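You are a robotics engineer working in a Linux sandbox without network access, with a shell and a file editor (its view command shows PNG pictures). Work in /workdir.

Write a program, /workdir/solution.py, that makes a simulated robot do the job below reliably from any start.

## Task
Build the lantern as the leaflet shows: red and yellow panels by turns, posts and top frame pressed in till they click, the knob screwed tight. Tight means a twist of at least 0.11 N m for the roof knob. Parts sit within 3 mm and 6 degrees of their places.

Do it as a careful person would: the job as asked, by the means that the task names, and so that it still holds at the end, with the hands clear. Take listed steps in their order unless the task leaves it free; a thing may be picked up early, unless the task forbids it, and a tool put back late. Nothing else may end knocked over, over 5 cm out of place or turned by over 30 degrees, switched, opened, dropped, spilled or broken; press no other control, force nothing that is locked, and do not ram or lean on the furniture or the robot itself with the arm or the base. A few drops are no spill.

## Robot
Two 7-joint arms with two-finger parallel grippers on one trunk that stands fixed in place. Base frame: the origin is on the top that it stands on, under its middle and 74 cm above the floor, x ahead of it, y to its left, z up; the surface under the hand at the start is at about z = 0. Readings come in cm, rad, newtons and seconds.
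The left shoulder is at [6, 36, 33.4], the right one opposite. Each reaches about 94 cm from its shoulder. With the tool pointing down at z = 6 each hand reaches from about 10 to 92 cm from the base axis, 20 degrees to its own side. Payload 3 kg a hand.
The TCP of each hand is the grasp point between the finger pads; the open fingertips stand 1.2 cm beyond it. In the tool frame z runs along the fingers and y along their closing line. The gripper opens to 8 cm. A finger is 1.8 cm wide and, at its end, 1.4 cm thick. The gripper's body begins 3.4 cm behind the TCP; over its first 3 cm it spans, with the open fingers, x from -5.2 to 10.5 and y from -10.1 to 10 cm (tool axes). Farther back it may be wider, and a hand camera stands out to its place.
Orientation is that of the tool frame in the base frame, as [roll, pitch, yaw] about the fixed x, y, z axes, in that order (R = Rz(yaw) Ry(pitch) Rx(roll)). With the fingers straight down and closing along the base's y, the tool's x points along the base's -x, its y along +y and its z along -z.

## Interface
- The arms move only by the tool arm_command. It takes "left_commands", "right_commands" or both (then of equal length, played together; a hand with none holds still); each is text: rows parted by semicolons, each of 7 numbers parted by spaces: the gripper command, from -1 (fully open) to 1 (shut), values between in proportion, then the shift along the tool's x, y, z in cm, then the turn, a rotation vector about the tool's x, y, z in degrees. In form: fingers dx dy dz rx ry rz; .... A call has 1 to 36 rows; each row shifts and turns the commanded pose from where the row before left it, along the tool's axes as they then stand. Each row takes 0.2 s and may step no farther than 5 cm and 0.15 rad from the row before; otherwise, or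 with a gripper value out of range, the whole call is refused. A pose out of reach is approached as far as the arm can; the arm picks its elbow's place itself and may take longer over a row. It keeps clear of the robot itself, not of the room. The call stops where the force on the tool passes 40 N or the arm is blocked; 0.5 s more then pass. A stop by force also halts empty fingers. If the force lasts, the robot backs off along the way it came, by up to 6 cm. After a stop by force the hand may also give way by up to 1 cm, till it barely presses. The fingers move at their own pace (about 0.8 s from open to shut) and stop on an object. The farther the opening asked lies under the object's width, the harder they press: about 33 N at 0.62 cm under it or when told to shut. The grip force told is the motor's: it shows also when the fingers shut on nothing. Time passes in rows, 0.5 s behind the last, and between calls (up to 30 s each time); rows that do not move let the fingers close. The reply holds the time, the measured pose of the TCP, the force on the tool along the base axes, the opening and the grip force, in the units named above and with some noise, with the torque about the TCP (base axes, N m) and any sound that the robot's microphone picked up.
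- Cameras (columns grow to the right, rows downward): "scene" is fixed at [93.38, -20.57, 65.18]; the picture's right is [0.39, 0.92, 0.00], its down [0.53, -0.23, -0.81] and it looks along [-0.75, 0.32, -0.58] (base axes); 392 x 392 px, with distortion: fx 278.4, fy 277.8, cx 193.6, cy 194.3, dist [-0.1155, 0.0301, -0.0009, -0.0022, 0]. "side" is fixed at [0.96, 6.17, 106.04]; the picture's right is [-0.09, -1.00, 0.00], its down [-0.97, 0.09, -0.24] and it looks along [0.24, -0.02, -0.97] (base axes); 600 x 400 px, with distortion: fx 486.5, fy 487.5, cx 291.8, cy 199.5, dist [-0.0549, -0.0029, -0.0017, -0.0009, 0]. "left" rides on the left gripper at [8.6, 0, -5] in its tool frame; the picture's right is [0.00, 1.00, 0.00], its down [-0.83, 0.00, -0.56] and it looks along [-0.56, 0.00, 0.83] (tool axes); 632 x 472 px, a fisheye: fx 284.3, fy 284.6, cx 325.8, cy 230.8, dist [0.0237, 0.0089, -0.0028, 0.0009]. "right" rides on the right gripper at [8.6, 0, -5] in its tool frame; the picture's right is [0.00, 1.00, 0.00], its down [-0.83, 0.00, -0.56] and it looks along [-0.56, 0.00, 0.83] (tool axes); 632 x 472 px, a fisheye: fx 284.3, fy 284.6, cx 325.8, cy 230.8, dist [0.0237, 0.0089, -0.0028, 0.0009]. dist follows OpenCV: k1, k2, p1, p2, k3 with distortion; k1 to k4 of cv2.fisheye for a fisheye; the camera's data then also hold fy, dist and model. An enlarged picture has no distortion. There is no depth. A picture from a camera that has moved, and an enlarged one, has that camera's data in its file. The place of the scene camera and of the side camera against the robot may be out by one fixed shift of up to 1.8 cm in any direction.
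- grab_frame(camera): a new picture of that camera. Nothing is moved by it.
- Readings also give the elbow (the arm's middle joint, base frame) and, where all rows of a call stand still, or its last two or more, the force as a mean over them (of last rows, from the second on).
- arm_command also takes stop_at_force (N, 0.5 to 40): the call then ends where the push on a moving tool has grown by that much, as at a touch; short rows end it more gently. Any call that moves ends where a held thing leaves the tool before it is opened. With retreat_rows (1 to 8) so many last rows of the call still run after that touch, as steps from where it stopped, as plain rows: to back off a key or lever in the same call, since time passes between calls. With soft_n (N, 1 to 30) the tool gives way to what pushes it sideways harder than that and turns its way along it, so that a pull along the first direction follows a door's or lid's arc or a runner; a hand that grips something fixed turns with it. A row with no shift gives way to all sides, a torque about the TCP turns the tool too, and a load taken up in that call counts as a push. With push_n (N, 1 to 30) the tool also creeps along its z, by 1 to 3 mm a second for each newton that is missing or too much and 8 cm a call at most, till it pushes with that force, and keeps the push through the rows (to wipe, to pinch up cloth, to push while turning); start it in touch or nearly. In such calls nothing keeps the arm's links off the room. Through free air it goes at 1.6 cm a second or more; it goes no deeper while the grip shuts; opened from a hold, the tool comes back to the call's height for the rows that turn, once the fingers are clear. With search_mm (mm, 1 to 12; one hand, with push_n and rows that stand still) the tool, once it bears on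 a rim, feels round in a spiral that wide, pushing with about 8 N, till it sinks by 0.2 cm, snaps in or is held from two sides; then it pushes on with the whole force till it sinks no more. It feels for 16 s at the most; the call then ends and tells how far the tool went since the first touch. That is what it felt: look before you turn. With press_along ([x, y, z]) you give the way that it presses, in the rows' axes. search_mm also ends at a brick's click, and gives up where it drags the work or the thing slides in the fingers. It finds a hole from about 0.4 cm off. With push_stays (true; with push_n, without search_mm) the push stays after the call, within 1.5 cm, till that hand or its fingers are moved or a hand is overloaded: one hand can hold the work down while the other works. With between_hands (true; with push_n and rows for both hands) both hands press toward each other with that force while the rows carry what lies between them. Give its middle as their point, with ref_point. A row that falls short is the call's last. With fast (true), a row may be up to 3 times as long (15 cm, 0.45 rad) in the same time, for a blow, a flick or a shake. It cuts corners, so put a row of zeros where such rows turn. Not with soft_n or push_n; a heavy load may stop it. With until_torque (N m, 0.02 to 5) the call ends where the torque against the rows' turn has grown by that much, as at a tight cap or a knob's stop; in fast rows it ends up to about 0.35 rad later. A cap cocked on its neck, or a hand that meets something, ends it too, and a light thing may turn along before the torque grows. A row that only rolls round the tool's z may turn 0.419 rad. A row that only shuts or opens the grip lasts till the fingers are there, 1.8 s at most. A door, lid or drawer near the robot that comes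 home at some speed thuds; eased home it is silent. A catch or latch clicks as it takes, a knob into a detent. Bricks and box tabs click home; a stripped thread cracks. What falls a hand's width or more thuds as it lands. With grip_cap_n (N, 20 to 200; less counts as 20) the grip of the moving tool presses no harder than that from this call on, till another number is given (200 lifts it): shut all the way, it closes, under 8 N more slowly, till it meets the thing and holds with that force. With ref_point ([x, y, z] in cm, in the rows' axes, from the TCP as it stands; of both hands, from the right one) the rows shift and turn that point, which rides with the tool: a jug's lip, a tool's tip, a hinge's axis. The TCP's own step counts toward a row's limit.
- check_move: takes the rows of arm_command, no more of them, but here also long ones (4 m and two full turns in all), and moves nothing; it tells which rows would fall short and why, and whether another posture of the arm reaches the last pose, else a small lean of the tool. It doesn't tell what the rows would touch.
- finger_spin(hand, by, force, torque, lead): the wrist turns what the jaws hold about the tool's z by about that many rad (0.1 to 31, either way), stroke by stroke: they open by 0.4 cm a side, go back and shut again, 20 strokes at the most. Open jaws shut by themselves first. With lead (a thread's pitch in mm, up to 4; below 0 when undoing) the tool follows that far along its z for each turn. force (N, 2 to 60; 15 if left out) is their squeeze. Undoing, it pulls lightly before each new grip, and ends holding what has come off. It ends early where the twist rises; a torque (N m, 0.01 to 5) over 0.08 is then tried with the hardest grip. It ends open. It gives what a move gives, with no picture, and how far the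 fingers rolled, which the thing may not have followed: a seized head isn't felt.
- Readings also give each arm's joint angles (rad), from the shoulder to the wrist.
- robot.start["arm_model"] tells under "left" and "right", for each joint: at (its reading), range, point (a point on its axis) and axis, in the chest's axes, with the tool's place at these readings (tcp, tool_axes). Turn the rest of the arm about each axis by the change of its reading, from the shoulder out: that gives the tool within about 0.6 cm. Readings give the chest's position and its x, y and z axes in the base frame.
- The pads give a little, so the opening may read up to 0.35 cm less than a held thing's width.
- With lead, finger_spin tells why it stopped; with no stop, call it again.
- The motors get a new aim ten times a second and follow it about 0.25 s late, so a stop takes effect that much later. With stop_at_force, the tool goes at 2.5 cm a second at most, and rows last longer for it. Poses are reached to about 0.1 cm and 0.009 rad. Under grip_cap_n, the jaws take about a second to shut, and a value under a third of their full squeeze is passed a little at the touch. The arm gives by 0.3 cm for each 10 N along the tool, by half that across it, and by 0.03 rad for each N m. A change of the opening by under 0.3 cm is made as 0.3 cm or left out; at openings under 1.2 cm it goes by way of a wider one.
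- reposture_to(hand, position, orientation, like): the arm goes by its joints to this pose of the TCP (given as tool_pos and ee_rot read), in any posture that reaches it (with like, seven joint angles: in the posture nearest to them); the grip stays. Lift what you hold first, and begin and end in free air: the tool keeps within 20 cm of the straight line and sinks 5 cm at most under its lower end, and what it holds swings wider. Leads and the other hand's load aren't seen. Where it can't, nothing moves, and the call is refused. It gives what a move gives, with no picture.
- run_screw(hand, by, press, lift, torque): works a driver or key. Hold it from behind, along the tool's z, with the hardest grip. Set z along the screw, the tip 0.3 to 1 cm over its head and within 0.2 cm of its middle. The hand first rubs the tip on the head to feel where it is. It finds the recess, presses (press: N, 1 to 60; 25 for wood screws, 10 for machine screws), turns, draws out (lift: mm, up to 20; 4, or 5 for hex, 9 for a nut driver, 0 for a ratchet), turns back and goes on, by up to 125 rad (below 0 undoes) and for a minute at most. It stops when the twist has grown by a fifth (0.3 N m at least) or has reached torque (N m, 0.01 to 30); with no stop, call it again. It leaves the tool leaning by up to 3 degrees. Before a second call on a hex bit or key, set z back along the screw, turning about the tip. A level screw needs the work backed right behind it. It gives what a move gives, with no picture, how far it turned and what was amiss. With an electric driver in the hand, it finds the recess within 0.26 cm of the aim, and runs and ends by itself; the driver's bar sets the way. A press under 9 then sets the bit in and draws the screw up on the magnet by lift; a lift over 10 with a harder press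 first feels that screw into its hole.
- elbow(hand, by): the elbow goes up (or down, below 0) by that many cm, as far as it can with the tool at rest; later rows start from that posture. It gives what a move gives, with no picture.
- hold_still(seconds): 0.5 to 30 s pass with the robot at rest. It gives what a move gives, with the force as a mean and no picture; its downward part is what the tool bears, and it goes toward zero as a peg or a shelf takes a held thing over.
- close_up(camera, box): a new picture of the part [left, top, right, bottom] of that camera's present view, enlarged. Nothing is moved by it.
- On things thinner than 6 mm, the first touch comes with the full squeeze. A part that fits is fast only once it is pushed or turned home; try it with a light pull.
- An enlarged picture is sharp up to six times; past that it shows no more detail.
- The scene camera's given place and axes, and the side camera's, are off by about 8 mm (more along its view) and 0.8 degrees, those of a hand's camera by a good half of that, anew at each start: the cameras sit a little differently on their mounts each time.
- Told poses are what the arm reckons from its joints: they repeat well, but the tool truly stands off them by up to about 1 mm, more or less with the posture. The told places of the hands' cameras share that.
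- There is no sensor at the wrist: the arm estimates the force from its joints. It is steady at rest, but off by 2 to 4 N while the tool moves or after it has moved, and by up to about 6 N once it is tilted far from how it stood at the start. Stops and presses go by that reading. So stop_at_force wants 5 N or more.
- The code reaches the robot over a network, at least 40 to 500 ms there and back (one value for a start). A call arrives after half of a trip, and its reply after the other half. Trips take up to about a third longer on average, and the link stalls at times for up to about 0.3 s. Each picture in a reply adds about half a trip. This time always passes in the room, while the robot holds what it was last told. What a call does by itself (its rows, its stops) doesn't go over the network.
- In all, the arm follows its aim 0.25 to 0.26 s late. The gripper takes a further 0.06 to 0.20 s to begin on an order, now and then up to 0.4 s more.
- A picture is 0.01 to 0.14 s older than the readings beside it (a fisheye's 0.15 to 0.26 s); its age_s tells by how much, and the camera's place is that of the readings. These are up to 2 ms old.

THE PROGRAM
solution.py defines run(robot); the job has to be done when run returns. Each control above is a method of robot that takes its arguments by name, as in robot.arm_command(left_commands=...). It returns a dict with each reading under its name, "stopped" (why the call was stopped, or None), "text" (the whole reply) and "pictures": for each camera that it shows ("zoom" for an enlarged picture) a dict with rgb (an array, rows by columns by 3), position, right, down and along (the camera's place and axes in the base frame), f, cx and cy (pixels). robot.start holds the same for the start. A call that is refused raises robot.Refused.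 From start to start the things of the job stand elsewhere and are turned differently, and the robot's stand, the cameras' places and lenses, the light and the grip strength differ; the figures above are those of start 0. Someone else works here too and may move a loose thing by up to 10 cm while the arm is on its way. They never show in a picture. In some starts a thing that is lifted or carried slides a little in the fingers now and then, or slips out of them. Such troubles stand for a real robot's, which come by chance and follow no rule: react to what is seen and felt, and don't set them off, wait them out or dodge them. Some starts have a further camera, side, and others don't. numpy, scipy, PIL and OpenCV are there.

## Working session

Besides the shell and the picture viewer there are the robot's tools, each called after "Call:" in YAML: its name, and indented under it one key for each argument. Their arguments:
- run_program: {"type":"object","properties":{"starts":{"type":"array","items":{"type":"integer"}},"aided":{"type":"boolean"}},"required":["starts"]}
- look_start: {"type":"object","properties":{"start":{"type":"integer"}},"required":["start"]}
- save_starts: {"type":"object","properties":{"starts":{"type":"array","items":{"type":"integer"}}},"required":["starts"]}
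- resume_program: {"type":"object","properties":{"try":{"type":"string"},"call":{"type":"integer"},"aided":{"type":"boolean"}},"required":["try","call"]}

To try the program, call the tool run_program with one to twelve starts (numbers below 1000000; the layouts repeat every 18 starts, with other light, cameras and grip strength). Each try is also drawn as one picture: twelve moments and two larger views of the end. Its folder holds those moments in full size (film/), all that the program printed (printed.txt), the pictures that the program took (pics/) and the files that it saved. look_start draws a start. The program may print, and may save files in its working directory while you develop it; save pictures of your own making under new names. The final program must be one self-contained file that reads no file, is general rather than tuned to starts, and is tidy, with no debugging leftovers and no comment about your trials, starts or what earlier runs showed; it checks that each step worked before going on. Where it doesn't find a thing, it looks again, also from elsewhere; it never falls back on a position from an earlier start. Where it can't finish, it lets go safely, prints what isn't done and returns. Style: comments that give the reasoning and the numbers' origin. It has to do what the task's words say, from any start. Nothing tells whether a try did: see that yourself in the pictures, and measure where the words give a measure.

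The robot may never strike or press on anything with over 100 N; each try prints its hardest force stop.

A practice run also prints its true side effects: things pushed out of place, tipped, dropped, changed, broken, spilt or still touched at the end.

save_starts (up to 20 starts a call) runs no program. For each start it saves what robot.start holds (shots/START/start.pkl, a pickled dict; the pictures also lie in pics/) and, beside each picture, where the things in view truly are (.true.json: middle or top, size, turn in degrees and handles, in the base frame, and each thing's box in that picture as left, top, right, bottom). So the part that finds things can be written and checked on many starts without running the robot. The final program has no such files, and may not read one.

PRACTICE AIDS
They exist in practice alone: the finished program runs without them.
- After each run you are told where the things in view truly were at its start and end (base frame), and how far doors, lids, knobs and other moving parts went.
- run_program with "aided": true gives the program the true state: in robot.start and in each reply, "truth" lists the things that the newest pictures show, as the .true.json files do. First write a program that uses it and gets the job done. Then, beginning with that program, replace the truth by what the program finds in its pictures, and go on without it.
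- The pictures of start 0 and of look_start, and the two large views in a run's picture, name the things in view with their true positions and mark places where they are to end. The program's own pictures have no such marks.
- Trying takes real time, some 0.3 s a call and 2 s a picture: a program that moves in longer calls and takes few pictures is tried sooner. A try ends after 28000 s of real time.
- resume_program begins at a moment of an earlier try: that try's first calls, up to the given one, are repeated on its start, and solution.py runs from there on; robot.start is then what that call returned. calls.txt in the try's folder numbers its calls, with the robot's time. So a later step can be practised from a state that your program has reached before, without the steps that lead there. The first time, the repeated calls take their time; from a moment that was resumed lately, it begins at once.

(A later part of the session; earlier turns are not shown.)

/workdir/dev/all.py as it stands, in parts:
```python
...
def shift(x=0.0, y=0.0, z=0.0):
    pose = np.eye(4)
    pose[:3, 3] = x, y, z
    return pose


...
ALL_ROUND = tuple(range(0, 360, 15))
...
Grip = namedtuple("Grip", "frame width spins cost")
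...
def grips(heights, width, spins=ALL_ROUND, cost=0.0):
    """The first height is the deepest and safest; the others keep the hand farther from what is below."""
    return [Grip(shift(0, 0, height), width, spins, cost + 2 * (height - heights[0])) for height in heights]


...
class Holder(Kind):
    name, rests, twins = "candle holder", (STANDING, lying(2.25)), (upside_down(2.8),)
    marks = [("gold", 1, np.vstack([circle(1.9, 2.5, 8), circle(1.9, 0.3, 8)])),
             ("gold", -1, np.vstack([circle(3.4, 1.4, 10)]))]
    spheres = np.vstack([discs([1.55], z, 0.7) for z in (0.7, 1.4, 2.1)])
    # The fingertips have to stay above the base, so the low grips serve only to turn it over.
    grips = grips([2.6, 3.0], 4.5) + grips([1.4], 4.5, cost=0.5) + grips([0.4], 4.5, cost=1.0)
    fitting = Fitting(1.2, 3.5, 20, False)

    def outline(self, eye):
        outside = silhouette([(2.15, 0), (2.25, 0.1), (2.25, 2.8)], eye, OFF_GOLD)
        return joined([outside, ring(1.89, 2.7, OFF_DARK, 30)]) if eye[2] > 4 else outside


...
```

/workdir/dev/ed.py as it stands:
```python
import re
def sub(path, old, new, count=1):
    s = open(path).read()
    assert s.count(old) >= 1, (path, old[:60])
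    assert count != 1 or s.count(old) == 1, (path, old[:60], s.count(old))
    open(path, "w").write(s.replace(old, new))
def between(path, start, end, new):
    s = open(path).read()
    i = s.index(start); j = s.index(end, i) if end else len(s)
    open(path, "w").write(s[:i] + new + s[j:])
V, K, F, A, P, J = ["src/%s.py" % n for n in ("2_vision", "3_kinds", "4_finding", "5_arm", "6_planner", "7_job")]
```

```bash
cd /workdir; cat > /tmp/e4.py <<'EOF'
exec(open("dev/ed.py").read())
sub(K, "grips([2.6, 3.0], 4.5) + grips([1.4], 4.5, cost=0.5) + grips([0.4], 4.5, cost=1.0)", "[Grip(shift(0, 0, height), 4.5, ALL_ROUND, cost) for height, cost in ((2.6, 0), (3.0, 2.2), (1.4, 0), (0.4, 1))]")
EOF
python3 /tmp/e4.py && python3 dev/build.py
```

```text
2098 lines
```

Call:
run_program:
  starts: [50,52,45,36,60,65,71,57]
  aided: true

```text
start 50: the program ran to its end; ended at 1476 s after 884 calls; force stops 0; side effects: none; picture: runs/032_start50/film.png
truly, at the start (base frame, cm): lantern base middle [35.4, -10.0, 1.2], turned -98.0 degrees; candle holder middle [57.1, 15.3, 1.4], turned 140.0 degrees; battery candle middle [12.1, 8.0, 3.5], turned 154.0 degrees; fish panel middle [24.4, 25.5, 6.1], turned -90.0 degrees; blossom panel middle [33.0, 25.5, 6.1], turned -90.0 degrees; fish panel middle [28.6, 25.5, 6.1], turned -90.0 degrees; blossom panel middle [37.2, 25.5, 6.1], turned -90.0 degrees; fish panel middle [41.4, 25.5, 6.1], turned -90.0 degrees; blossom panel middle [45.4, 25.5, 6.1], turned -90.0 degrees; lantern roof middle [29.4, -32.8, 2.9], turned -165.0 degrees; lantern post middle [22.5, -46.5, 6.7], turned -90.0 degrees; lantern post middle [26.7, -46.5, 6.7], turned -90.0 degrees; lantern post middle [30.9, -46.5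, 6.7], turned -90.0 degrees; lantern post middle [35.1, -46.5, 6.7], turned -90.0 degrees; lantern post middle [39.3, -46.5, 6.7], turned -90.0 degrees; lantern post middle [43.5, -46.5, 6.7], turned -90.0 degrees
truly, at the end (base frame, cm): lantern base middle [35.3, -9.7, 1.2], turned -97.0 degrees; candle holder middle [35.3, -9.8, 2.6], turned -94.0 degrees; battery candle middle [35.3, -9.8, 5.0], turned -70.0 degrees; fish panel middle [37.2, -14.2, 6.7], turned 23.0 degrees; blossom panel middle [32.2, -13.9, 6.7], turned 143.0 degrees; fish panel middle [38.7, -5.2, 6.7], turned -37.0 degrees; blossom panel middle [40.5, -10.3, 6.7], turned -96.0 degrees; fish panel middle [30.2, -9.2, 6.7], turned -97.0 degrees; blossom panel middle [33.2, -4.6, 6.7], turned 23.0 degrees; lantern roof middle [35.3, -9.7, 15.9], turned 22.0 degrees; lantern post middle [29.8, -12.1, 7.3], turned 53.0 degrees; lantern post middle [40.8, -7.4, 7.3], turned -22.0 degrees; lantern post middle [40.1, -13.3, 7.3], turned -67.0 degrees; lantern post middle [34.6, -15.7, 7.3], turned -22.0 degrees; lantern post middle [30.5, -6.2, 7.3], turned -22.0 degrees; lantern post middle [36.0, -3.8, 7.3], turned -112.0 degrees
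The lantern is built.

start 52: the program ran to its end; ended at 1168 s after 789 calls; force stops 0; side effects: none; picture: runs/032_start52/film.png
truly, at the start (base frame, cm): lantern base middle [39.0, 0.0, 1.2], turned -90.0 degrees; candle holder middle [25.4, -2.7, 1.4], turned -48.0 degrees; battery candle middle [14.7, 24.1, 3.5], turned 100.0 degrees; fish panel middle [26.7, 35.2, 6.1], turned -88.0 degrees; blossom panel middle [35.3, 35.5, 6.1], turned -88.0 degrees; fish panel middle [30.9, 35.3, 6.1], turned -88.0 degrees; blossom panel middle [39.5, 35.6, 6.1], turned -88.0 degrees; fish panel middle [43.7, 35.7, 6.1], turned -88.0 degrees; blossom panel middle [47.7, 35.8, 6.1], turned -88.0 degrees; lantern roof middle [42.0, -21.1, 2.9], turned -91.0 degrees; lantern post middle [27.8, -35.2, 6.7], turned -91.0 degrees; lantern post middle [32.0, -35.2, 6.7], turned -91.0 degrees; lantern post middle [36.2, -35.3, 6.7], turned -91.0 degrees; lantern post middle [40.4, -35.4, 6.7], turned -91.0 degrees; lantern post middle [44.6, -35.5, 6.7], turned -91.0 degrees; lantern post middle [48.8, -35.5, 6.7], turned -91.0 degrees
truly, at the end (base frame, cm): lantern base middle [38.9, 0.0, 1.2], turned -90.0 degrees; candle holder middle [38.8, -0.1, 2.6], turned 36.0 degrees; battery candle middle [38.9, 0.0, 5.0], turned -78.0 degrees; fish panel middle [41.2, 4.2, 6.7], turned 150.0 degrees; blossom panel middle [44.1, -0.1, 6.7], turned -89.0 degrees; fish panel middle [41.5, -4.5, 6.7], turned 31.0 degrees; blossom panel middle [36.3, -4.5, 6.7], turned -30.0 degrees; fish panel middle [33.7, -0.1, 6.7], turned -91.0 degrees; blossom panel middle [36.2, 4.4, 6.7], turned -150.0 degrees; lantern roof middle [39.0, 0.0, 15.9],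 turned -61.0 degrees; lantern post middle [44.1, 3.0, 7.3], turned -14.0 degrees; lantern post middle [38.9, 6.0, 7.3], turned -104.0 degrees; lantern post middle [44.1, -3.0, 7.3], turned 121.0 degrees; lantern post middle [33.7, 2.9, 7.3], turned 150.0 degrees; lantern post middle [38.9, -6.0, 7.3], turned -59.0 degrees; lantern post middle [33.7, -3.1, 7.3], turned 150.0 degrees
Trying again: the candle isn't where it was.
Trying again: the top frame slipped out.
The lantern is built.

start 45: the program ran to its end; ended at 1581 s after 924 calls; force stops 0; side effects: none; picture: runs/032_start45/film.png
truly, at the start (base frame, cm): lantern base middle [27.5, 5.7, 1.2], turned -88.0 degrees; candle holder middle [9.4, 20.1, 1.4], turned -74.0 degrees; battery candle middle [12.9, -0.9, 3.5], turned -32.0 degrees; fish panel middle [19.4, 40.5, 6.1], turned -90.0 degrees; blossom panel middle [28.1, 40.5, 6.1], turned -90.0 degrees; fish panel middle [23.6, 40.5, 6.1], turned -90.0 degrees; blossom panel middle [32.3, 40.5, 6.1], turned -90.0 degrees; fish panel middle [36.5, 40.5, 6.1], turned -90.0 degrees; blossom panel middle [40.4, 40.5, 6.1], turned -90.0 degrees; lantern roof middle [31.5, -17.2, 2.9], turned -90.0 degrees; lantern post middle [17.5, -31.5, 6.7], turned -90.0 degrees; lantern post middle [21.7, -31.5, 6.7], turned -90.0 degrees; lantern post middle [25.9, -31.5, 6.7], turned -90.0 degrees; lantern post middle [30.1, -31.5, 6.7], turned -90.0 degrees; lantern post middle [34.3, -31.5, 6.7], turned -90.0 degrees; lantern post middle [38.5, -31.5, 6.7], turned -90.0 degrees
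truly, at the end (base frame, cm): lantern base middle [27.4, 5.7, 1.2], turned -89.0 degrees; candle holder middle [27.4, 5.6, 2.6], turned -155.0 degrees; battery candle middle [27.5, 5.6, 5.0], turned 162.0 degrees; fish panel middle [22.2, 5.5, 6.7], turned 91.0 degrees; blossom panel middle [24.8, 10.1, 6.7], turned -148.0 degrees; fish panel middle [29.9, 10.2, 6.7], turned -29.0 degrees; blossom panel middle [24.9, 1.1, 6.7], turned 150.0 degrees; fish panel middle [30.2, 1.2, 6.7], turned -148.0 degrees; blossom panel middle [32.6, 5.7, 6.7], turned -88.0 degrees; lantern roof middle [27.4, 5.7, 15.9], turned 70.0 degrees; lantern post middle [22.2, 8.6, 7.3], turned 166.0 degrees; lantern post middle [27.3, 11.7, 7.3], turned -134.0 degrees; lantern post middle [32.6, 8.8, 7.3], turned 166.0 degrees; lantern post middle [32.7, 2.8, 7.3], turned 152.0 degrees; lantern post middle [22.3, 2.6, 7.3], turned -14.0 degrees; lantern post middle [27.6, -0.3, 7.3], turned -58.0 degrees
The lantern is built.

start 36: the program ran to its end; ended at 1422 s after 2223 calls; force stops 0; side effects: none; picture: runs/032_start36/film.png
truly, at the start (base frame, cm): lantern base middle [31.3, 5.1, 1.2], turned -92.0 degrees; candle holder middle [0.1, 24.0, 1.4], turned 71.0 degrees; battery candle middle [10.7, 21.0, 3.5], turned 16.0 degrees; fish panel middle [19.4, 40.5, 6.1], turned -90.0 degrees; blossom panel middle [28.1, 40.5, 6.1], turned -90.0 degrees; fish panel middle [23.6, 40.5, 6.1], turned -90.0 degrees; blossom panel middle [32.3, 40.5, 6.1], turned -90.0 degrees; fish panel middle [36.5, 40.5, 6.1], turned -90.0 degrees; blossom panel middle [40.4, 40.5, 6.1], turned -90.0 degrees; lantern roof middle [31.5, -16.3, 2.9], turned -90.0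 degrees; lantern post middle [17.6, -30.7, 6.7], turned -90.0 degrees; lantern post middle [21.8, -30.6, 6.7], turned -90.0 degrees; lantern post middle [26.0, -30.6, 6.7], turned -90.0 degrees; lantern post middle [30.2, -30.6, 6.7], turned -90.0 degrees; lantern post middle [34.4, -30.6, 6.7], turned -90.0 degrees; lantern post middle [38.6, -30.6, 6.7], turned -90.0 degrees
truly, at the end (base frame, cm): lantern base middle [31.3, 5.1, 1.2], turned -92.0 degrees; candle holder middle [0.1, 24.0, 1.4], turned 71.0 degrees; battery candle middle [40.1, -51.0, 3.5], turned 66.0 degrees; fish panel middle [19.4, 40.5, 6.1], turned -90.0 degrees; blossom panel middle [28.1, 40.5, 6.1], turned -90.0 degrees; fish panel middle [23.6, 40.5, 6.1], turned -90.0 degrees; blossom panel middle [32.3, 40.5, 6.1], turned -90.0 degrees; fish panel middle [36.5, 40.5, 6.1], turned -90.0 degrees; blossom panel middle [40.4, 40.5, 6.1], turned -90.0 degrees; lantern roof middle [31.5, -16.3, 2.9], turned -90.0 degrees; lantern post middle [17.6, -30.7, 6.7], turned -90.0 degrees; lantern post middle [21.8, -30.6, 6.7], turned -90.0 degrees; lantern post middle [26.0, -30.6, 6.7], turned -90.0 degrees; lantern post middle [30.2, -30.6, 6.7], turned -90.0 degrees; lantern post middle [34.4, -30.6, 6.7], turned -90.0 degrees; lantern post middle [38.6, -30.6, 6.7], turned -90.0 degrees
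Stopped, as the candle holder couldn't be put in. Not put in: candle holder, candle, post, post, post, post, post, post, red panel, red panel, red panel, yellow panel, yellow panel, yellow panel, top frame, roof, knob.

start 60: the program ran to its end; ended at 1955 s after 1217 calls; force stops 0; side effects: none; picture: runs/032_start60/film.png
truly, at the start (base frame, cm): lantern base middle [35.8, 0.6, 1.2], turned -85.0 degrees; candle holder middle [60.6, 40.7, 1.4], turned -104.0 degrees; battery candle middle [13.1, 25.3, 3.5], turned -119.0 degrees; fish panel middle [24.4, 35.5, 6.1], turned -90.0 degrees; blossom panel middle [33.0, 35.5, 6.1], turned -90.0 degrees; fish panel middle [28.6, 35.5, 6.1], turned -90.0 degrees; blossom panel middle [37.2, 35.5, 6.1], turned -90.0 degrees; fish panel middle [41.4, 35.5, 6.1], turned -90.0 degrees; blossom panel middle [45.4, 35.5, 6.1], turned -90.0 degrees; lantern roof middle [36.1, -21.6, 2.9], turned -89.0 degrees; lantern post middle [22.4, -36.2, 6.7], turned -89.0 degrees; lantern post middle [26.6, -36.1, 6.7], turned -89.0 degrees; lantern post middle [30.8, -36.0, 6.7], turned -89.0 degrees; lantern post middle [35.0, -35.9, 6.7], turned -89.0 degrees; lantern post middle [39.2, -35.9, 6.7], turned -89.0 degrees; lantern post middle [43.4, -35.8, 6.7], turned -89.0 degrees
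truly, at the end (base frame, cm): lantern base middle [35.8, 0.7, 1.2], turned -85.0 degrees; candle holder middle [35.8, 0.6, 2.6], turned 115.0 degrees; battery candle middle [35.8, 0.6, 5.0], turned 179.0 degrees; fish panel middle [38.2, 5.5, 6.7], turned 155.0 degrees; blossom panel middle [41.0, 1.1, 6.7], turned -86.0 degrees; fish panel middle [38.7, -3.6, 6.7], turned -145.0 degrees; blossom panel middle [33.6, -4.1, 6.7], turned -24.0 degrees; fish panel middle [30.6, 0.2, 6.7], turned -85.0 degrees; blossom panel middle [32.9, 5.0, 6.7], turned 36.0 degrees; lantern roof middle [35.8, 0.6, 15.9], turned -123.0 degrees; lantern post middle [41.2, -1.9, 7.3], turned -40.0 degrees; lantern post middle [40.7, 4.1, 7.3], turned 20.0 degrees; lantern post middle [35.3, 6.6, 7.3], turned -176.0 degrees; lantern post middle [30.4, 3.2, 7.3], turned -25.0 degrees; lantern post middle [36.3, -5.3, 7.3], turned -145.0 degrees; lantern post middle [30.9, -2.8, 7.3], turned -70.0 degrees
Trying again: the hand met something on its way to the candle.
Trying again: the left arm didn't get through.
Trying again: the knob slipped out.
Trying again: the knob slipped out.
Stopped, as the knob couldn't be put in. Not put in: knob.

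start 65: the program ran to its end; ended at 723 s after 469 calls; force stops 0; side effects: none; picture: runs/032_start65/film.png
truly, at the start (base frame, cm): lantern base middle [36.5, 5.5, 1.2], turned -87.0 degrees; candle holder middle [20.2, 13.4, 1.4], turned 142.0 degrees; battery candle middle [18.7, 40.3, 3.5], turned 101.0 degrees; fish panel middle [29.4, 40.5, 6.1], turned -90.0 degrees; blossom panel middle [38.1, 40.5, 6.1], turned -90.0 degrees; fish panel middle [33.6, 40.5, 6.1], turned -90.0 degrees; blossom panel middle [42.3, 40.5, 6.1], turned -90.0 degrees; fish panel middle [46.5, 40.5, 6.1], turned -90.0 degrees; blossom panel middle [50.4, 40.5, 6.1], turned -90.0 degrees; lantern roof middle [40.9, -15.8, 2.9], turned 6.0 degrees; lantern post middle [27.5, -31.5, 6.7], turned -90.0 degrees; lantern post middle [31.7, -31.5, 6.7], turned -90.0 degrees; lantern post middle [35.9, -31.5, 6.7], turned -90.0 degrees; lantern post middle [40.1, -31.5, 6.7], turned -90.0 degrees; lantern post middle [44.3, -31.5, 6.7], turned -90.0 degrees; lantern post middle [48.5, -31.5, 6.7], turned -90.0 degrees
truly, at the end (base frame, cm): lantern base middle [36.5, 5.5, 1.2], turned -87.0 degrees; candle holder middle [36.5, 5.5, 2.6], turned 123.0 degrees; battery candle middle [18.7, 40.3, 3.5], turned 101.0 degrees; fish panel middle [29.4, 40.5, 6.1], turned -90.0 degrees; blossom panel middle [38.1, 40.5, 6.1], turned -90.0 degrees; fish panel middle [33.6, 40.5, 6.1], turned -90.0 degrees; blossom panel middle [42.3, 40.5, 6.1], turned -90.0 degrees; fish panel middle [46.5, 40.5, 6.1], turned -90.0 degrees; blossom panel middle [50.4, 40.5, 6.1], turned -90.0 degrees; lantern roof middle [40.9, -15.8, 2.9], turned 6.0 degrees; lantern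 post middle [27.5, -31.5, 6.7], turned -90.0 degrees; lantern post middle [31.7, -31.5, 6.7], turned -90.0 degrees; lantern post middle [35.9, -31.5, 6.7], turned -90.0 degrees; lantern post middle [40.1, -31.5, 6.7], turned -90.0 degrees; lantern post middle [44.3, -31.5, 6.7], turned -90.0 degrees; lantern post middle [48.5, -31.5, 6.7], turned -90.0 degrees
Stopped, as the candle couldn't be put in. Not put in: candle, post, post, post, post, post, post, red panel, red panel, red panel, yellow panel, yellow panel, yellow panel, top frame, roof, knob.

start 71: the program ran to its end; ended at 1576 s after 1366 calls; force stops 0; side effects: none; picture: runs/032_start71/film.png
truly, at the start (base frame, cm): lantern base middle [27.8, -5.6, 1.2], turned -84.0 degrees; candle holder middle [42.5, 37.6, 1.4], turned -62.0 degrees; battery candle middle [0.2, 11.6, 3.5], turned -55.0 degrees; fish panel middle [19.4, 30.4, 6.1], turned -89.0 degrees; blossom panel middle [27.5, 30.4, 6.1], turned -89.0 degrees; fish panel middle [23.6, 30.4, 6.1], turned -89.0 degrees; blossom panel middle [31.7, 30.5, 6.1], turned -89.0 degrees; fish panel middle [35.9, 30.5, 6.1], turned -89.0 degrees; blossom panel middle [40.4, 30.6, 6.1], turned -89.0 degrees; lantern roof middle [31.1, -26.2, 2.9], turned 95.0 degrees; lantern post middle [17.5, -41.5, 6.7], turned -90.0 degrees; lantern post middle [21.7, -41.5, 6.7], turned -90.0 degrees; lantern post middle [25.9, -41.5, 6.7], turned -90.0 degrees; lantern post middle [30.1, -41.5, 6.7], turned -90.0 degrees; lantern post middle [34.3, -41.5, 6.7], turned -90.0 degrees; lantern post middle [38.5, -41.5, 6.7], turned -90.0 degrees
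truly, at the end (base frame, cm): lantern base middle [27.9, -5.5, 1.2], turned -81.0 degrees; candle holder middle [27.9, -5.6, 2.6], turned -132.0 degrees; battery candle middle [28.0, -5.5, 5.0], turned -92.0 degrees; fish panel middle [22.7, -6.4, 6.7], turned -81.0 degrees; blossom panel middle [33.1, -4.7, 6.7], turned -81.0 degrees; fish panel middle [31.2, -9.6, 6.7], turned -141.0 degrees; blossom panel middle [26.1, -10.4, 6.7], turned -21.0 degrees; fish panel middle [29.9, -0.3, 6.7], turned 159.0 degrees; blossom panel middle [24.6, -1.5, 6.7], turned -141.0 degrees; lantern roof middle [27.9, -5.6, 15.9], turned -49.0 degrees; lantern post middle [23.2, -9.3, 7.3], turned 68.0 degrees; lantern post middle [32.6, -1.8, 7.3], turned -22.0 degrees; lantern post middle [27.0, 0.4, 7.3], turned -24.0 degrees; lantern post middle [28.8, -11.5, 7.3], turned -54.0 degrees; lantern post middle [22.3, -3.4, 7.3], turned -8.0 degrees; lantern post middle [33.5, -7.7, 7.3], turned -23.0 degrees
Trying again: no place to look from.
Trying again: the hand met something on its way to the post.
Trying again: the hand met something on its way to the post.
Trying again: the right arm didn't get through.
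The lantern is built.

start 57: the program ran to its end; ended at 1947 s after 1320 calls; force stops 1, the hardest at 40 N; side effects: none; picture: runs/032_start57/film.png
truly, at the start (base frame, cm): lantern base middle [33.5, -0.4, 1.2], turned -92.0 degrees; candle holder middle [9.5, -3.6, 1.4], turned -133.0 degrees; battery candle middle [46.9, 44.3, 3.5], turned 135.0 degrees; fish panel middle [23.0, 35.3, 6.1], turned -91.0 degrees; blossom panel middle [31.7, 35.2, 6.1], turned -91.0 degrees; fish panel middle [27.2, 35.2, 6.1], turned -91.0 degrees; blossom panel middle [35.9, 35.1, 6.1], turned -91.0 degrees; fish panel middle [40.1, 35.1, 6.1], turned -91.0 degrees; blossom panel middle [44.0, 35.0, 6.1], turned -91.0 degrees; lantern roof middle [36.5, -22.2, 2.9], turned -90.0 degrees; lantern post middle [22.5, -36.5, 6.7], turned -90.0 degrees; lantern post middle [26.7, -36.5, 6.7], turned -90.0 degrees; lantern post middle [30.9, -36.5, 6.7], turned -90.0 degrees; lantern post middle [35.1, -36.5, 6.7], turned -90.0 degrees; lantern post middle [39.3, -36.5, 6.7], turned -90.0 degrees; lantern post middle [43.5, -36.5, 6.7], turned -90.0 degrees
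truly, at the end (base frame, cm): lantern base middle [33.5, -0.4, 1.2], turned -91.0 degrees; candle holder middle [33.5, -0.5, 2.6], turned 164.0 degrees; battery candle middle [33.5, -0.4, 5.0], turned 114.0 degrees; fish panel middle [36.4, 4.4, 6.7], turned 149.0 degrees; blossom panel middle [30.6, -5.1, 6.7], turned 149.0 degrees; fish panel middle [36.0, -4.9, 6.7], turned -152.0 degrees; blossom panel middle [38.7, -0.6, 6.7], turned -92.0 degrees; fish panel middle [28.3, -0.2, 6.7], turned -92.0 degrees; blossom panel middle [31.1, 4.2, 6.7], turned -152.0 degrees; lantern roof middle [33.5, -0.5, 15.9], turned 178.0 degrees; lantern post middle [38.6, -3.5, 7.3], turned -46.0 degrees; lantern post middle [38.7, 2.5, 7.3], turned -2.0 degrees; lantern post middle [33.6, 5.6, 7.3], turned -46.0 degrees; lantern post middle [28.4, 2.7, 7.3], turned -31.0 degrees; lantern post middle [33.3, -6.4, 7.3], turned -62.0 degrees; lantern post middle [28.2, -3.3, 7.3], turned -17.0 degrees
Stopped, as the knob couldn't be put in. Not put in: knob.
```

```bash
cd /workdir; cat dev/lg.py; python3 dev/lg.py 032_start52 "===== knob" | cut -c1-230 | head -60
```

```text
import sys,re,glob
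# lg.py run [from] [to] [-a]: compact log
a=[x for x in sys.argv[1:] if x!='-a']; full='-a' in sys.argv
d=sorted(glob.glob('/workdir/runs/'+a[0]+'*'))[0]; L=open(d+'/log.txt').read().splitlines()
i=next((k for k,l in enumerate(L) if len(a)>1 and re.search(a[1],l)),0)
j=next((k for k,l in enumerate(L) if k>i and len(a)>2 and re.search(a[2],l)),len(L))
out=[]
for l in L[i:j]:
    if not full and re.search(r'settle |travel',l): continue
    l=re.sub(r'step \[.*\] share','sh',l); l=re.sub(r'dbt.*','',l)
    l=re.sub(r"stopped in row (\d+) \(\w+ hand\): the force on the tool changed by as much[^']*",r'F\1',l).replace('arm_command ','')
    l=re.sub(r' +',' ',l)
    if ' truth ' in l: out[-1]+=re.sub(r'.*err','err',l); continue
    if re.search(r"! \d+ \['F\d+'\]",l): continue
    out.append(l[:230])
print('\n'.join(out))
 869 ===== knob (25.94 -25.13 1.88 t90.0 h-103 y77) 885.2 call 634
 875 inspect knob (26.66 -24.06 0.60 T0.0 y-6.0) 0.714
 884 inspect knob (26.63 -23.93 0.60 T0.0 y-2.3) 0.73
 885 fit#79 knob framed (26.62 -24.09 0.61 T0.0 y-12.1) sh 0.35 n28 err [ -9.68 -19.59 -4.19] tilt 0 yaw -30.0
 885 fit#80 knob framed (26.50 -25.14 1.88 t90.1 h-96 y84) sh 0.93 n126 err [ -9.61 -18.75 -4.82] tilt 0 yaw -30.0
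 885 identify knob (26.50 -25.14 1.88 t90.1 h-96 y84) 0.933 0.597 #80
 901 WAY 13.1 right (26.65 -23.69 3.04 t33.2 h60 y-96) -> (37.85 -27.30 2.37 t50.0 h-0 y-0) False 2.55
 910 fit#81 knob (26.49 -25.25 1.88 t90.1 h-96 y84) sh 0.86 n44 err [ -9.63 -18.86 -4.81] tilt 0 yaw -30.0
 913 gripped knob 2.52 [-0.008 -0. -0.013]
 919 fit#82 knob framed (36.94 -27.07 3.32 T9.9 y164.8) sh 0.14 n6 err [ -2.28 -21.06 -2.11] tilt 0 yaw -59.0
 932 fit#83 knob framed (36.90 -27.14 3.40 T9.9 y165.1) sh 0.62 n54 err [ -2.33 -21.14 -2.03] tilt 0 yaw -59.0
 932 fit#84 knob framed (36.87 -27.09 3.64 T9.6 y165.5) sh 0.54 n49 err [ -2.35 -21.12 -1.78] tilt 0 yaw -59.0
 932 fit#85 knob framed (36.83 -27.30 3.28 T9.9 y161.4) sh 0.72 n60 err [ -2.34 -21.11 -2.15] tilt 0 yaw -59.0
 938 touch -0.048 [-0.082 0.027] [ 0.7 0.2 -0.7]
 940 ===== knob (37.00 -27.00 0.75 T10.0 y164.8) 960.4 call 677
 945 inspect knob (36.95 -27.15 0.60 T0.0 y-0.6) 0.715
 951 inspect knob (37.03 -26.78 0.60 T0.0 y-12.9) 0.758
 952 fit#86 knob framed (36.93 -26.94 0.62 T0.1 y22.4) sh 0.94 n76 err [ -1.97 -20.95 -4.78] tilt 0 yaw -59.0
 953 fit#87 knob framed (38.05 -26.98 1.84 t89.9 h-1 y179) sh 0.31 n45 err [ -2.75 -20.94 -5.46] tilt 0 yaw -59.0
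 953 identify knob (36.93 -26.94 0.62 T0.1 y22.4) 0.938 0.748 #87
 957 way? 1.2 right (36.93 -26.94 2.07 t0.1 h-143 y-128) -> (38.91 0.09 20.36 t0.0 h142 y-164) True right hand would fall short: row 8 (row 8: the arm can't take that pose from this posture; short by 17.6 cm and 0.0 rad; another p
 958 way? 1.2 right (36.93 -26.94 2.07 t0.1 h-143 y-128) -> (38.91 0.09 20.36 t0.0 h142 y16) True right hand would fall short: row 8 (row 8: the arm can't take that pose from this posture; short by 17.6 cm and 0.0 rad; another pos
 959 way? 1.2 right (36.93 -26.94 2.07 t0.1 h-143 y-128) -> (38.91 0.09 20.36 t0.0 h142 y121) True right hand would fall short: row 8 (row 8: the arm can't take that pose from this posture; short by 17.6 cm and 0.0 rad; another po
 960 way? 1.2 right (36.93 -26.94 2.07 t0.1 h-143 y-128) -> (38.91 0.09 20.36 t0.0 h142 y91) True right hand would fall short: row 8 (row 8: the arm can't take that pose from this posture; short by 17.6 cm and 0.0 rad; another pos
 972 WAY 1.8 left (36.93 -26.94 2.07 t0.1 h-143 y112) -> (38.91 0.09 20.36 t0.0 h142 y16) True 2.55
 980 fit#88 knob (36.85 -27.07 0.61 T0.1 y22.4) sh 0.98 n49 err [ -2.05 -21.07 -4.79] tilt 0 yaw -59.0
 986 gripped knob 2.48 [ 0.014 -0. -0.013]
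1003 fit#89 knob framed (38.70 -0.03 21.22 T0.2 y-74.2) sh 0.48 n31 err [-0.2 -0.12 7.22] tilt 0 yaw -66.0
1017 fit#90 knob framed (38.92 0.04 21.46 T0.1 y-74.2) sh 0.31 n33 err [ 0.02 -0.06 7.46] tilt 0 yaw -66.0
1017 fit#91 knob framed (38.81 0.04 21.09 T0.5 y-74.3) sh 0.57 n63 err [-0.1 -0.06 7.09] tilt 0 yaw -66.0
1017 fit#92 knob framed (39.01 0.10 20.96 T0.4 y-74.2) sh 0.55 n67 err [0.12 0. 6.96] tilt 0 yaw -66.0
1018 fit#93 lantern (38.89 0.08 0.02 T0.0 y30.5) sh 0.92 n121 
1018 lean [('fish', 3), ('blos', 0), ('fish', 0), ('blos', 0), ('fish', 0), ('blos', 0)] [([38.9, 0.0, 1.2], -89.0)]
1026 touch -0.039 [-0.02 -0.045] [ 1.4 -0.4 -0.3]
1046 stroke 231.009 229.699 229.699 None (38.90 0.02 20.57 t0.7 h152 y144) [-0.26 0.5 -0.07] [-2.7 3.9 10.4] 2.48 [([38.9, 0.0, 1.2], -89.0)]
1091 stroke 238.114 231.475 461.174 None (39.01 -0.01 20.54 t0.4 h115 y150) [-0.07 0.18 0.02] [-0.6 -2. 11.7] 2.44 [([38.9, 0.0, 1.2], -89.0)]
1117 stroke 239.088 231.647 692.821 None (38.96 0.00 20.47 t0.2 h-7 y151) [-0.06 0.12 0. ] [-1.1 0.7 9.3] 2.52 [([38.9, 0.0, 1.2], -90.0)]
1139 stroke 238.916 231.188 924.009 None (38.89 0.01 20.33 t0.0 h61 y151) [-0.44 0.14 -0.1 ] [ 3. -2.6 7.6] 2.52 [([38.9, 0.0, 1.2], -90.0)]
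1154 ! 759 ['stopped in row 6 (left hand): the torque grew by the amount asked; the commanded pose is now the measured one']
1154 stroke 237.827 20.397 944.406 stopped in row 6 (left hand): the torque grew by the amount asked; the commanded pose is now the measured one (38.94 0.03 20.36 t0.2 h106 y1) [-0.19 0.19 0.05] [1.9 0.4 1.7] 2.48 [([38.9, 0.0, 1.
1178 stroke 237.999 230.558 1174.965 None (38.87 0.01 20.31 t0.3 h133 y150) [-0.26 0.4 0.05] [3.1 3.4 8.4] 2.52 [([38.9, 0.0, 1.2], -90.0)]
1219 stroke 237.827 231.188 1406.153 None (38.92 -0.01 20.22 t0.5 h123 y150) [-0.19 0.19 0.06] [-0.9 1.7 9.1] 2.52 [([38.9, 0.0, 1.2], -90.0)]
1256 stroke 238.515 230.902 1637.055 None (38.88 -0.03 19.68 t0.1 h60 y150) [-0.11 0.43 -0.04] [1.4 1.2 8.3] 2.48 [([38.9, 0.0, 1.2], -90.0)]
1268 ! 780 ['stopped in row 4 (left hand): the torque grew by the amount asked; the commanded pose is now the measured one']
1268 stroke 237.827 11.23 1648.285 stopped in row 4 (left hand): the torque grew by the amount asked; the commanded pose is now the measured one (38.87 0.04 19.07 t0.2 h128 y9) [-0.33 -0.03 -0.17] [1. 1. 1.6] 2.85 [([38.9, 0.0, 1.
1281 ! 784 ['stopped in row 4 (left hand): the torque grew by the amount asked; the commanded pose is now the measured one']
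1281 stroke 238.343 5.099 1653.384 stopped in row 4 (left hand): the torque grew by the amount asked; the commanded pose is now the measured one (38.91 0.02 18.91 t0.4 h134 y16) [-0.47 0.46 -0.06] [ 2.4 1.1 -0.9] 2.85 [([38.9, 0.0
```

View /workdir/runs/032_start52/film.png

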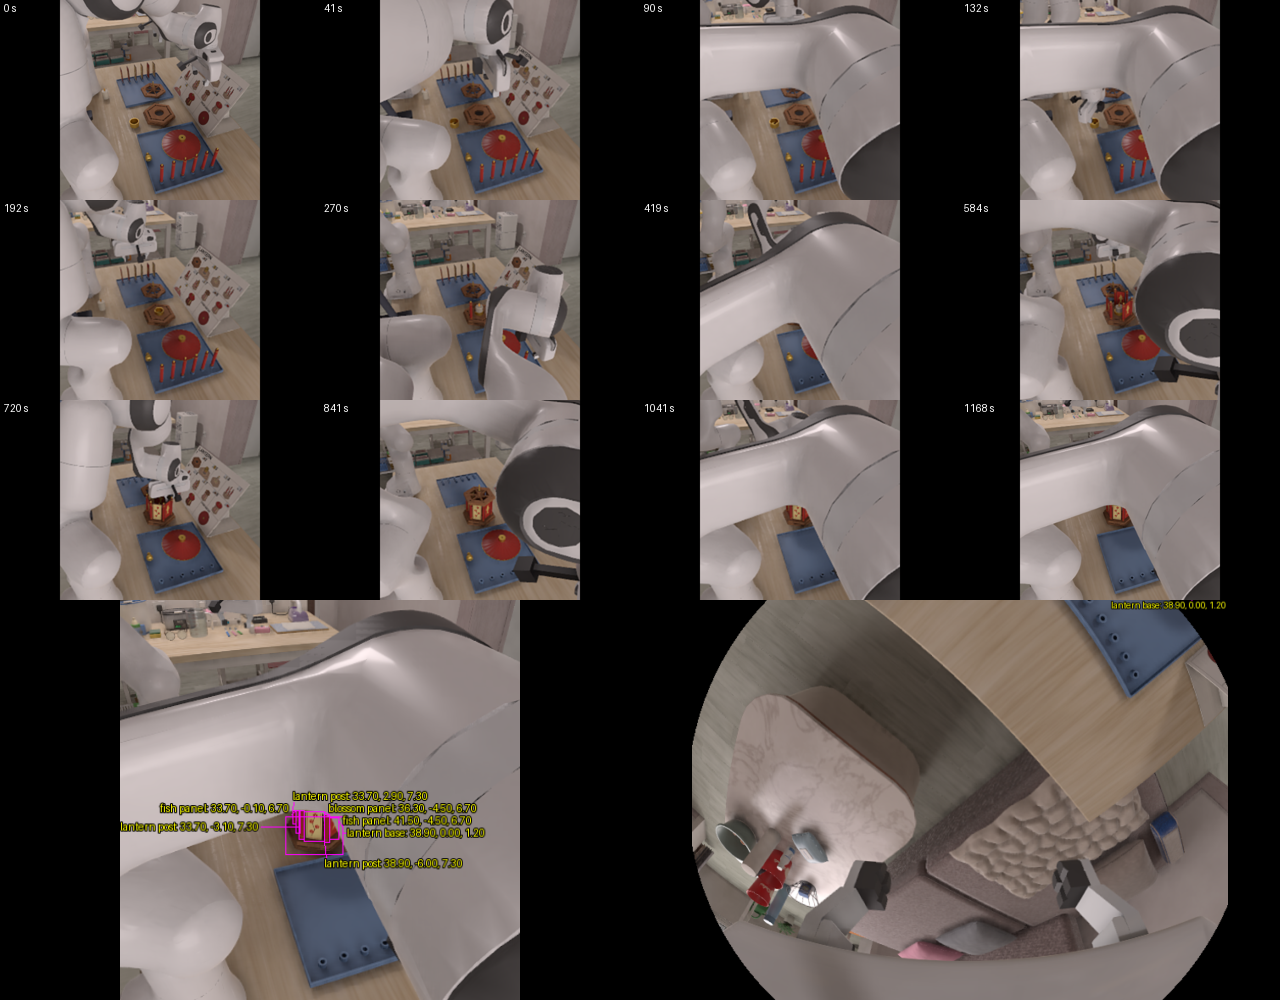

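```bash
cd /workdir; for s in 50 45 71; do echo == $s; python3 dev/lg.py 032_start$s "===== knob" | grep -E "stroke|touch|gripped" | sed 's/stopped in row \([0-9]*\)[^(]*([^)]*)[^(]*/STOP\1 /' | cut -c1-170; done; grep -n "stroke" -B3 -A3 runs/032_start52/log.txt | sed -n '45,75p' | cut -c1-150
```

```text
== 50
1024 gripped knob 2.46 [0.028 0. 0.002]
1059 touch 0.059 [ 0. -0.095] [ 1.5 -0.4 0.3]
1140 gripped knob 2.5 [ 0.059 0. -0.006]
1159 touch -0.011 [ 0.064 -0.021] [0.1 2.4 1.8]
1215 gripped knob 2.52 [-0.02 0. -0.053]
1248 touch -0.058 [ 0.012 -0.138] [ 0.2 -2.4 1. ]
1256 stroke 99.515 93.507 93.507 None (35.26 -9.65 20.22 t0.1 h-153 y149) [-0.25 -0.05 -0.1 ] [-0.8 0.7 9.3] 2.52 [([35.4, -9.7, 1.2], -98.0)]
1282 stroke 214.393 188.102 281.609 None (35.40 -9.75 20.13 t0.2 h-83 y172) [ 0.12 -0.01 -0.09] [-0.7 2.8 11.3] 2.48 [([35.4, -9.8, 1.2], -98.0)]
1319 stroke 214.737 188.045 469.654 None (35.39 -9.74 20.06 t0.2 h83 y173) [-0.08 0. -0.19] [-1.1 1.3 7.3] 2.48 [([35.4, -9.8, 1.2], -98.0)]
1348 stroke 215.539 187.414 657.068 None (35.44 -9.78 20.02 t0.1 h136 y175) [ 0.08 0.16 -0.08] [2.6 4.2 7.2] 2.48 [([35.4, -9.8, 1.2], -98.0)]
1372 stroke 215.998 187.701 844.769 None (35.46 -9.73 19.98 t0.6 h56 y176) [ 0.17 -0.13 -0.18] [ 0.9 -3. 7.9] 2.48 [([35.4, -9.8, 1.2], -98.0)]
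1397 stroke 215.711 102.388 947.157 STOP18 (35.37 -9.64 20.00 t0.6 h149 y-90) [-0.22 -0.04 -0.06] [0.3 2.2 0.8] 2.48 [([35.4, 
1420 stroke 224.535 199.504 1146.66 None (35.39 -9.76 19.91 t0.4 h-153 y171) [ 0.01 -0.15 -0.11] [-1.4 -0.2 8. ] 2.5 [([35.4, -9.8, 1.2], -98.0)]
1460 stroke 214.794 187.3 1333.96 None (35.39 -9.75 19.81 t0.2 h85 y175) [ 0.09 0.24 -0.08] [ 4. -1.8 10.3] 2.5 [([35.4, -9.8, 1.2], -98.0)]
1490 stroke 215.195 77.177 1411.138 STOP15 (35.33 -9.70 19.83 t0.3 h-103 y-61) [-0.12 0.16 -0.1 ] [1.3 1.5 2.5] 2.5 [([35.4, -
1537 stroke 228.202 200.077 1611.215 None (35.34 -9.75 19.77 t0.0 h-95 y175) [-0.06 0.02 -0.23] [-0.9 3.5 10.1] 2.53 [([35.4, -9.8, 1.2], -98.0)]
1551 stroke 214.737 1.833 1613.048 STOP3 (35.32 -9.72 19.26 t0.4 h8 y23) [-0.02 0.11 -0.15] [1. 0.9 1.5] 2.85 [([35.4, -9.8, 1
1578 stroke 236.223 63.025 1676.073 STOP13 (35.34 -9.81 18.86 t0.3 h-4 y-21) [-0.03 0. -0.21] [0. 0.4 2. ] 2.86 [([35.4, -9.8,
1608 stroke 233.014 206.322 1882.396 None (35.36 -9.76 19.68 t0.6 h176 y173) [-0.2 0.09 -0.12] [ 1.5 -2.5 9. ] 2.48 [([35.4, -9.8, 1.2], -98.0)]
1640 stroke 215.31 146.219 2028.614 STOP26 (35.33 -9.77 19.60 t0.3 h110 y-140) [ 0.05 -0.1 -0.18] [-0.6 2. 1.7] 2.48 [([35.3, 
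1649 stroke 219.493 0.688 2029.302 STOP3 (35.31 -9.70 19.67 t0.1 h-61 y29) [ 0.14 -0.2 -0.06] [-1.3 0.8 2.4] 2.52 [([35.3, -9.
== 45
1165 gripped knob 2.5 [-0.034 -0. 0.009]
1223 touch -0.315 [ 0.038 -0.036] [-1.1 -0.4 1. ]
1275 touch -0.145 [ 0.018 -0.012] [ 1.2 0.8 -1.3]
1318 gripped knob 2.5 [-0.017 0. 0.018]
1349 touch -0.056 [-0.032 -0.083] [-1.1 -2.5 1.2]
1363 stroke 169.187 168.106 168.106 None (27.55 5.65 20.22 t0.3 h115 y-16) [-0.18 0.05 0.11] [-2. -2.1 9.8] 2.5 [([27.5, 5.7, 1.2], -88.0)]
1392 stroke 238.286 230.558 398.664 None (27.55 5.67 20.03 t0.4 h-128 y-10) [-0.26 -0.06 0.04] [3.7 1.5 9.1] 2.5 [([27.5, 5.7, 1.2], -88.0)]
1418 stroke 238.286 231.303 629.967 None (27.65 5.58 20.02 t0.4 h-155 y-11) [-0.1 0.08 0.11] [5.6 4.4 9.7] 2.53 [([27.5, 5.6, 1.2], -89.0)]
1460 stroke 238.687 232.105 862.072 None (27.51 5.70 20.05 t0.7 h126 y-10) [-0.22 -0.19 0.12] [ 4.7 -5.5 10.7] 2.53 [([27.5, 5.6, 1.2], -89.0)]
1487 stroke 238.286 231.303 1093.375 None (27.49 5.64 19.94 t0.2 h109 y-10) [-0.07 0.06 0.12] [ 2.6 -2.4 7.3] 2.5 [([27.4, 5.6, 1.2], -89.0)]
1512 stroke 238.629 230.902 1324.277 None (27.53 5.67 19.86 t0.2 h18 y-10) [-0.08 -0.28 0.12] [ 1. -4.3 9.6] 2.53 [([27.4, 5.7, 1.2], -89.0)]
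1538 stroke 238.286 231.188 1555.466 None (27.52 5.64 19.82 t0.2 h-179 y-10) [-0.23 -0.17 0.01] [ 0. -3.2 10. ] 2.56 [([27.4, 5.7, 1.2], -89.0)]
1576 stroke 237.885 229.756 1785.222 None (27.50 5.65 19.76 t0.4 h-68 y-10) [-0.23 -0.2 0.08] [-1.3 -4. 12.9] 2.5 [([27.5, 5.7, 1.2], -89.0)]
1610 stroke 237.025 229.928 2015.15 None (27.54 5.62 19.71 t0.5 h-82 y-11) [-0.02 0.05 0.06] [ 3.6 -0.1 8.9] 2.53 [([27.5, 5.7, 1.2], -89.0)]
1646 stroke 237.312 173.835 2188.985 STOP28 (27.45 5.65 19.53 t0.2 h-44 y46) [ 0. -0.1 0.03] [-1. -1.5 1.4] 2.5 [([27.4, 5.7,
1655 stroke 237.483 0.802 2189.787 STOP3 (27.41 5.66 19.60 t0.3 h170 y-140) [-0.01 -0.05 0.18] [0.2 0.1 1.6] 2.5 [([27.4, 5.7
== 71
1676 gripped knob 2.46 [ 0.027 -0. 0.064]
1704 touch -0.029 [0.006 0.044] [ 1.3 0.2 -0.7]
1743 gripped knob 2.5 [-0.015 -0. -0.014]
1757 touch -0.057 [-0.008 0.114] [ 0.4 -0.6 1.5]
1772 stroke 192.22 174.122 174.122 None (27.86 -5.56 20.17 t0.5 h-25 y28) [ 0.12 -0.03 -0.13] [-0.4 0.1 7.7] 2.48 [([27.8, -5.6, 1.2], -83.0)]
1792 stroke 223.331 201.509 375.631 None (27.91 -5.49 20.13 t0.3 h161 y31) [-0.08 0.11 -0.12] [-0.7 -3.1 8.9] 2.53 [([27.8, -5.6, 1.2], -83.0)]
1813 stroke 223.389 114.592 490.223 STOP19 (27.85 -5.49 20.05 t0.2 h-106 y127) [0.22 0.12 0.01] [ 1.1 -1.2 1.5] 2.53 [([27.8,
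1849 stroke 231.009 212.281 702.504 None (27.90 -5.46 20.01 t0.6 h33 y25) [ 0.36 -0.03 -0.25] [-2.2 -3.2 9.2] 2.48 [([27.8, -5.5, 1.2], -83.0)]
1871 stroke 220.581 198.759 901.263 None (27.95 -5.40 20.04 t0.4 h15 y28) [-0.16 -0.2 -0.07] [-1.1 1.7 6.8] 2.5 [([27.8, -5.5, 1.2], -83.0)]
1907 stroke 220.295 199.103 1100.365 None (27.95 -5.46 19.83 t0.1 h-11 y27) [-0.17 0.13 -0.23] [ 0.1 -0.4 12.9] 2.53 [([27.9, -5.5, 1.2], -83.0)]
1926 stroke 220.295 44.29 1144.655 STOP9 (27.82 -5.53 19.47 t0.0 h108 y-162) [ 0.2 -0.04 -0.14] [-0.1 -0.4 0.9] 2.54 [([27.9,
1948 stroke 235.994 212.281 1356.936 None (27.95 -5.46 19.82 t0.3 h-169 y29) [-0.05 -0.1 -0.04] [-3. -0.1 7.1] 2.51 [([27.9, -5.5, 1.2], -84.0)]
1988 stroke 219.779 142.552 1499.488 STOP25 (27.92 -5.44 19.51 t0.1 h-79 y90) [ 0.2 0. -0.08] [-1.3 -3.3 2.1] 2.48 [([27.9, -
2023 stroke 227.113 204.431 1703.919 None (27.97 -5.47 19.73 t0.4 h-91 y27) [ 0.12 0.05 -0.15] [ 3.2 2.2 10.6] 2.51 [([27.9, -5.5, 1.2], -84.0)]
2057 stroke 219.779 198.186 1902.105 None (27.97 -5.44 19.65 t0.4 h84 y26) [ 0. -0.03 -0.09] [ 3.9 -2.1 9.8] 2.53 [([27.9, -5.5, 1.2], -84.0)]
2074 stroke 219.722 108.919 2011.025 STOP19 (27.83 -5.42 19.67 t0.4 h162 y127) [ 0.23 -0.05 -0.08] [-1.1 -2. 0.1] 2.51 [([27.
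2081 stroke 231.181 0.573 2011.598 STOP3 (27.92 -5.55 19.69 t0.2 h-78 y-106) [ 0.1 -0.02 -0.15] [ 0.2 -0.4 0.9] 2.48 [([27.9,
```

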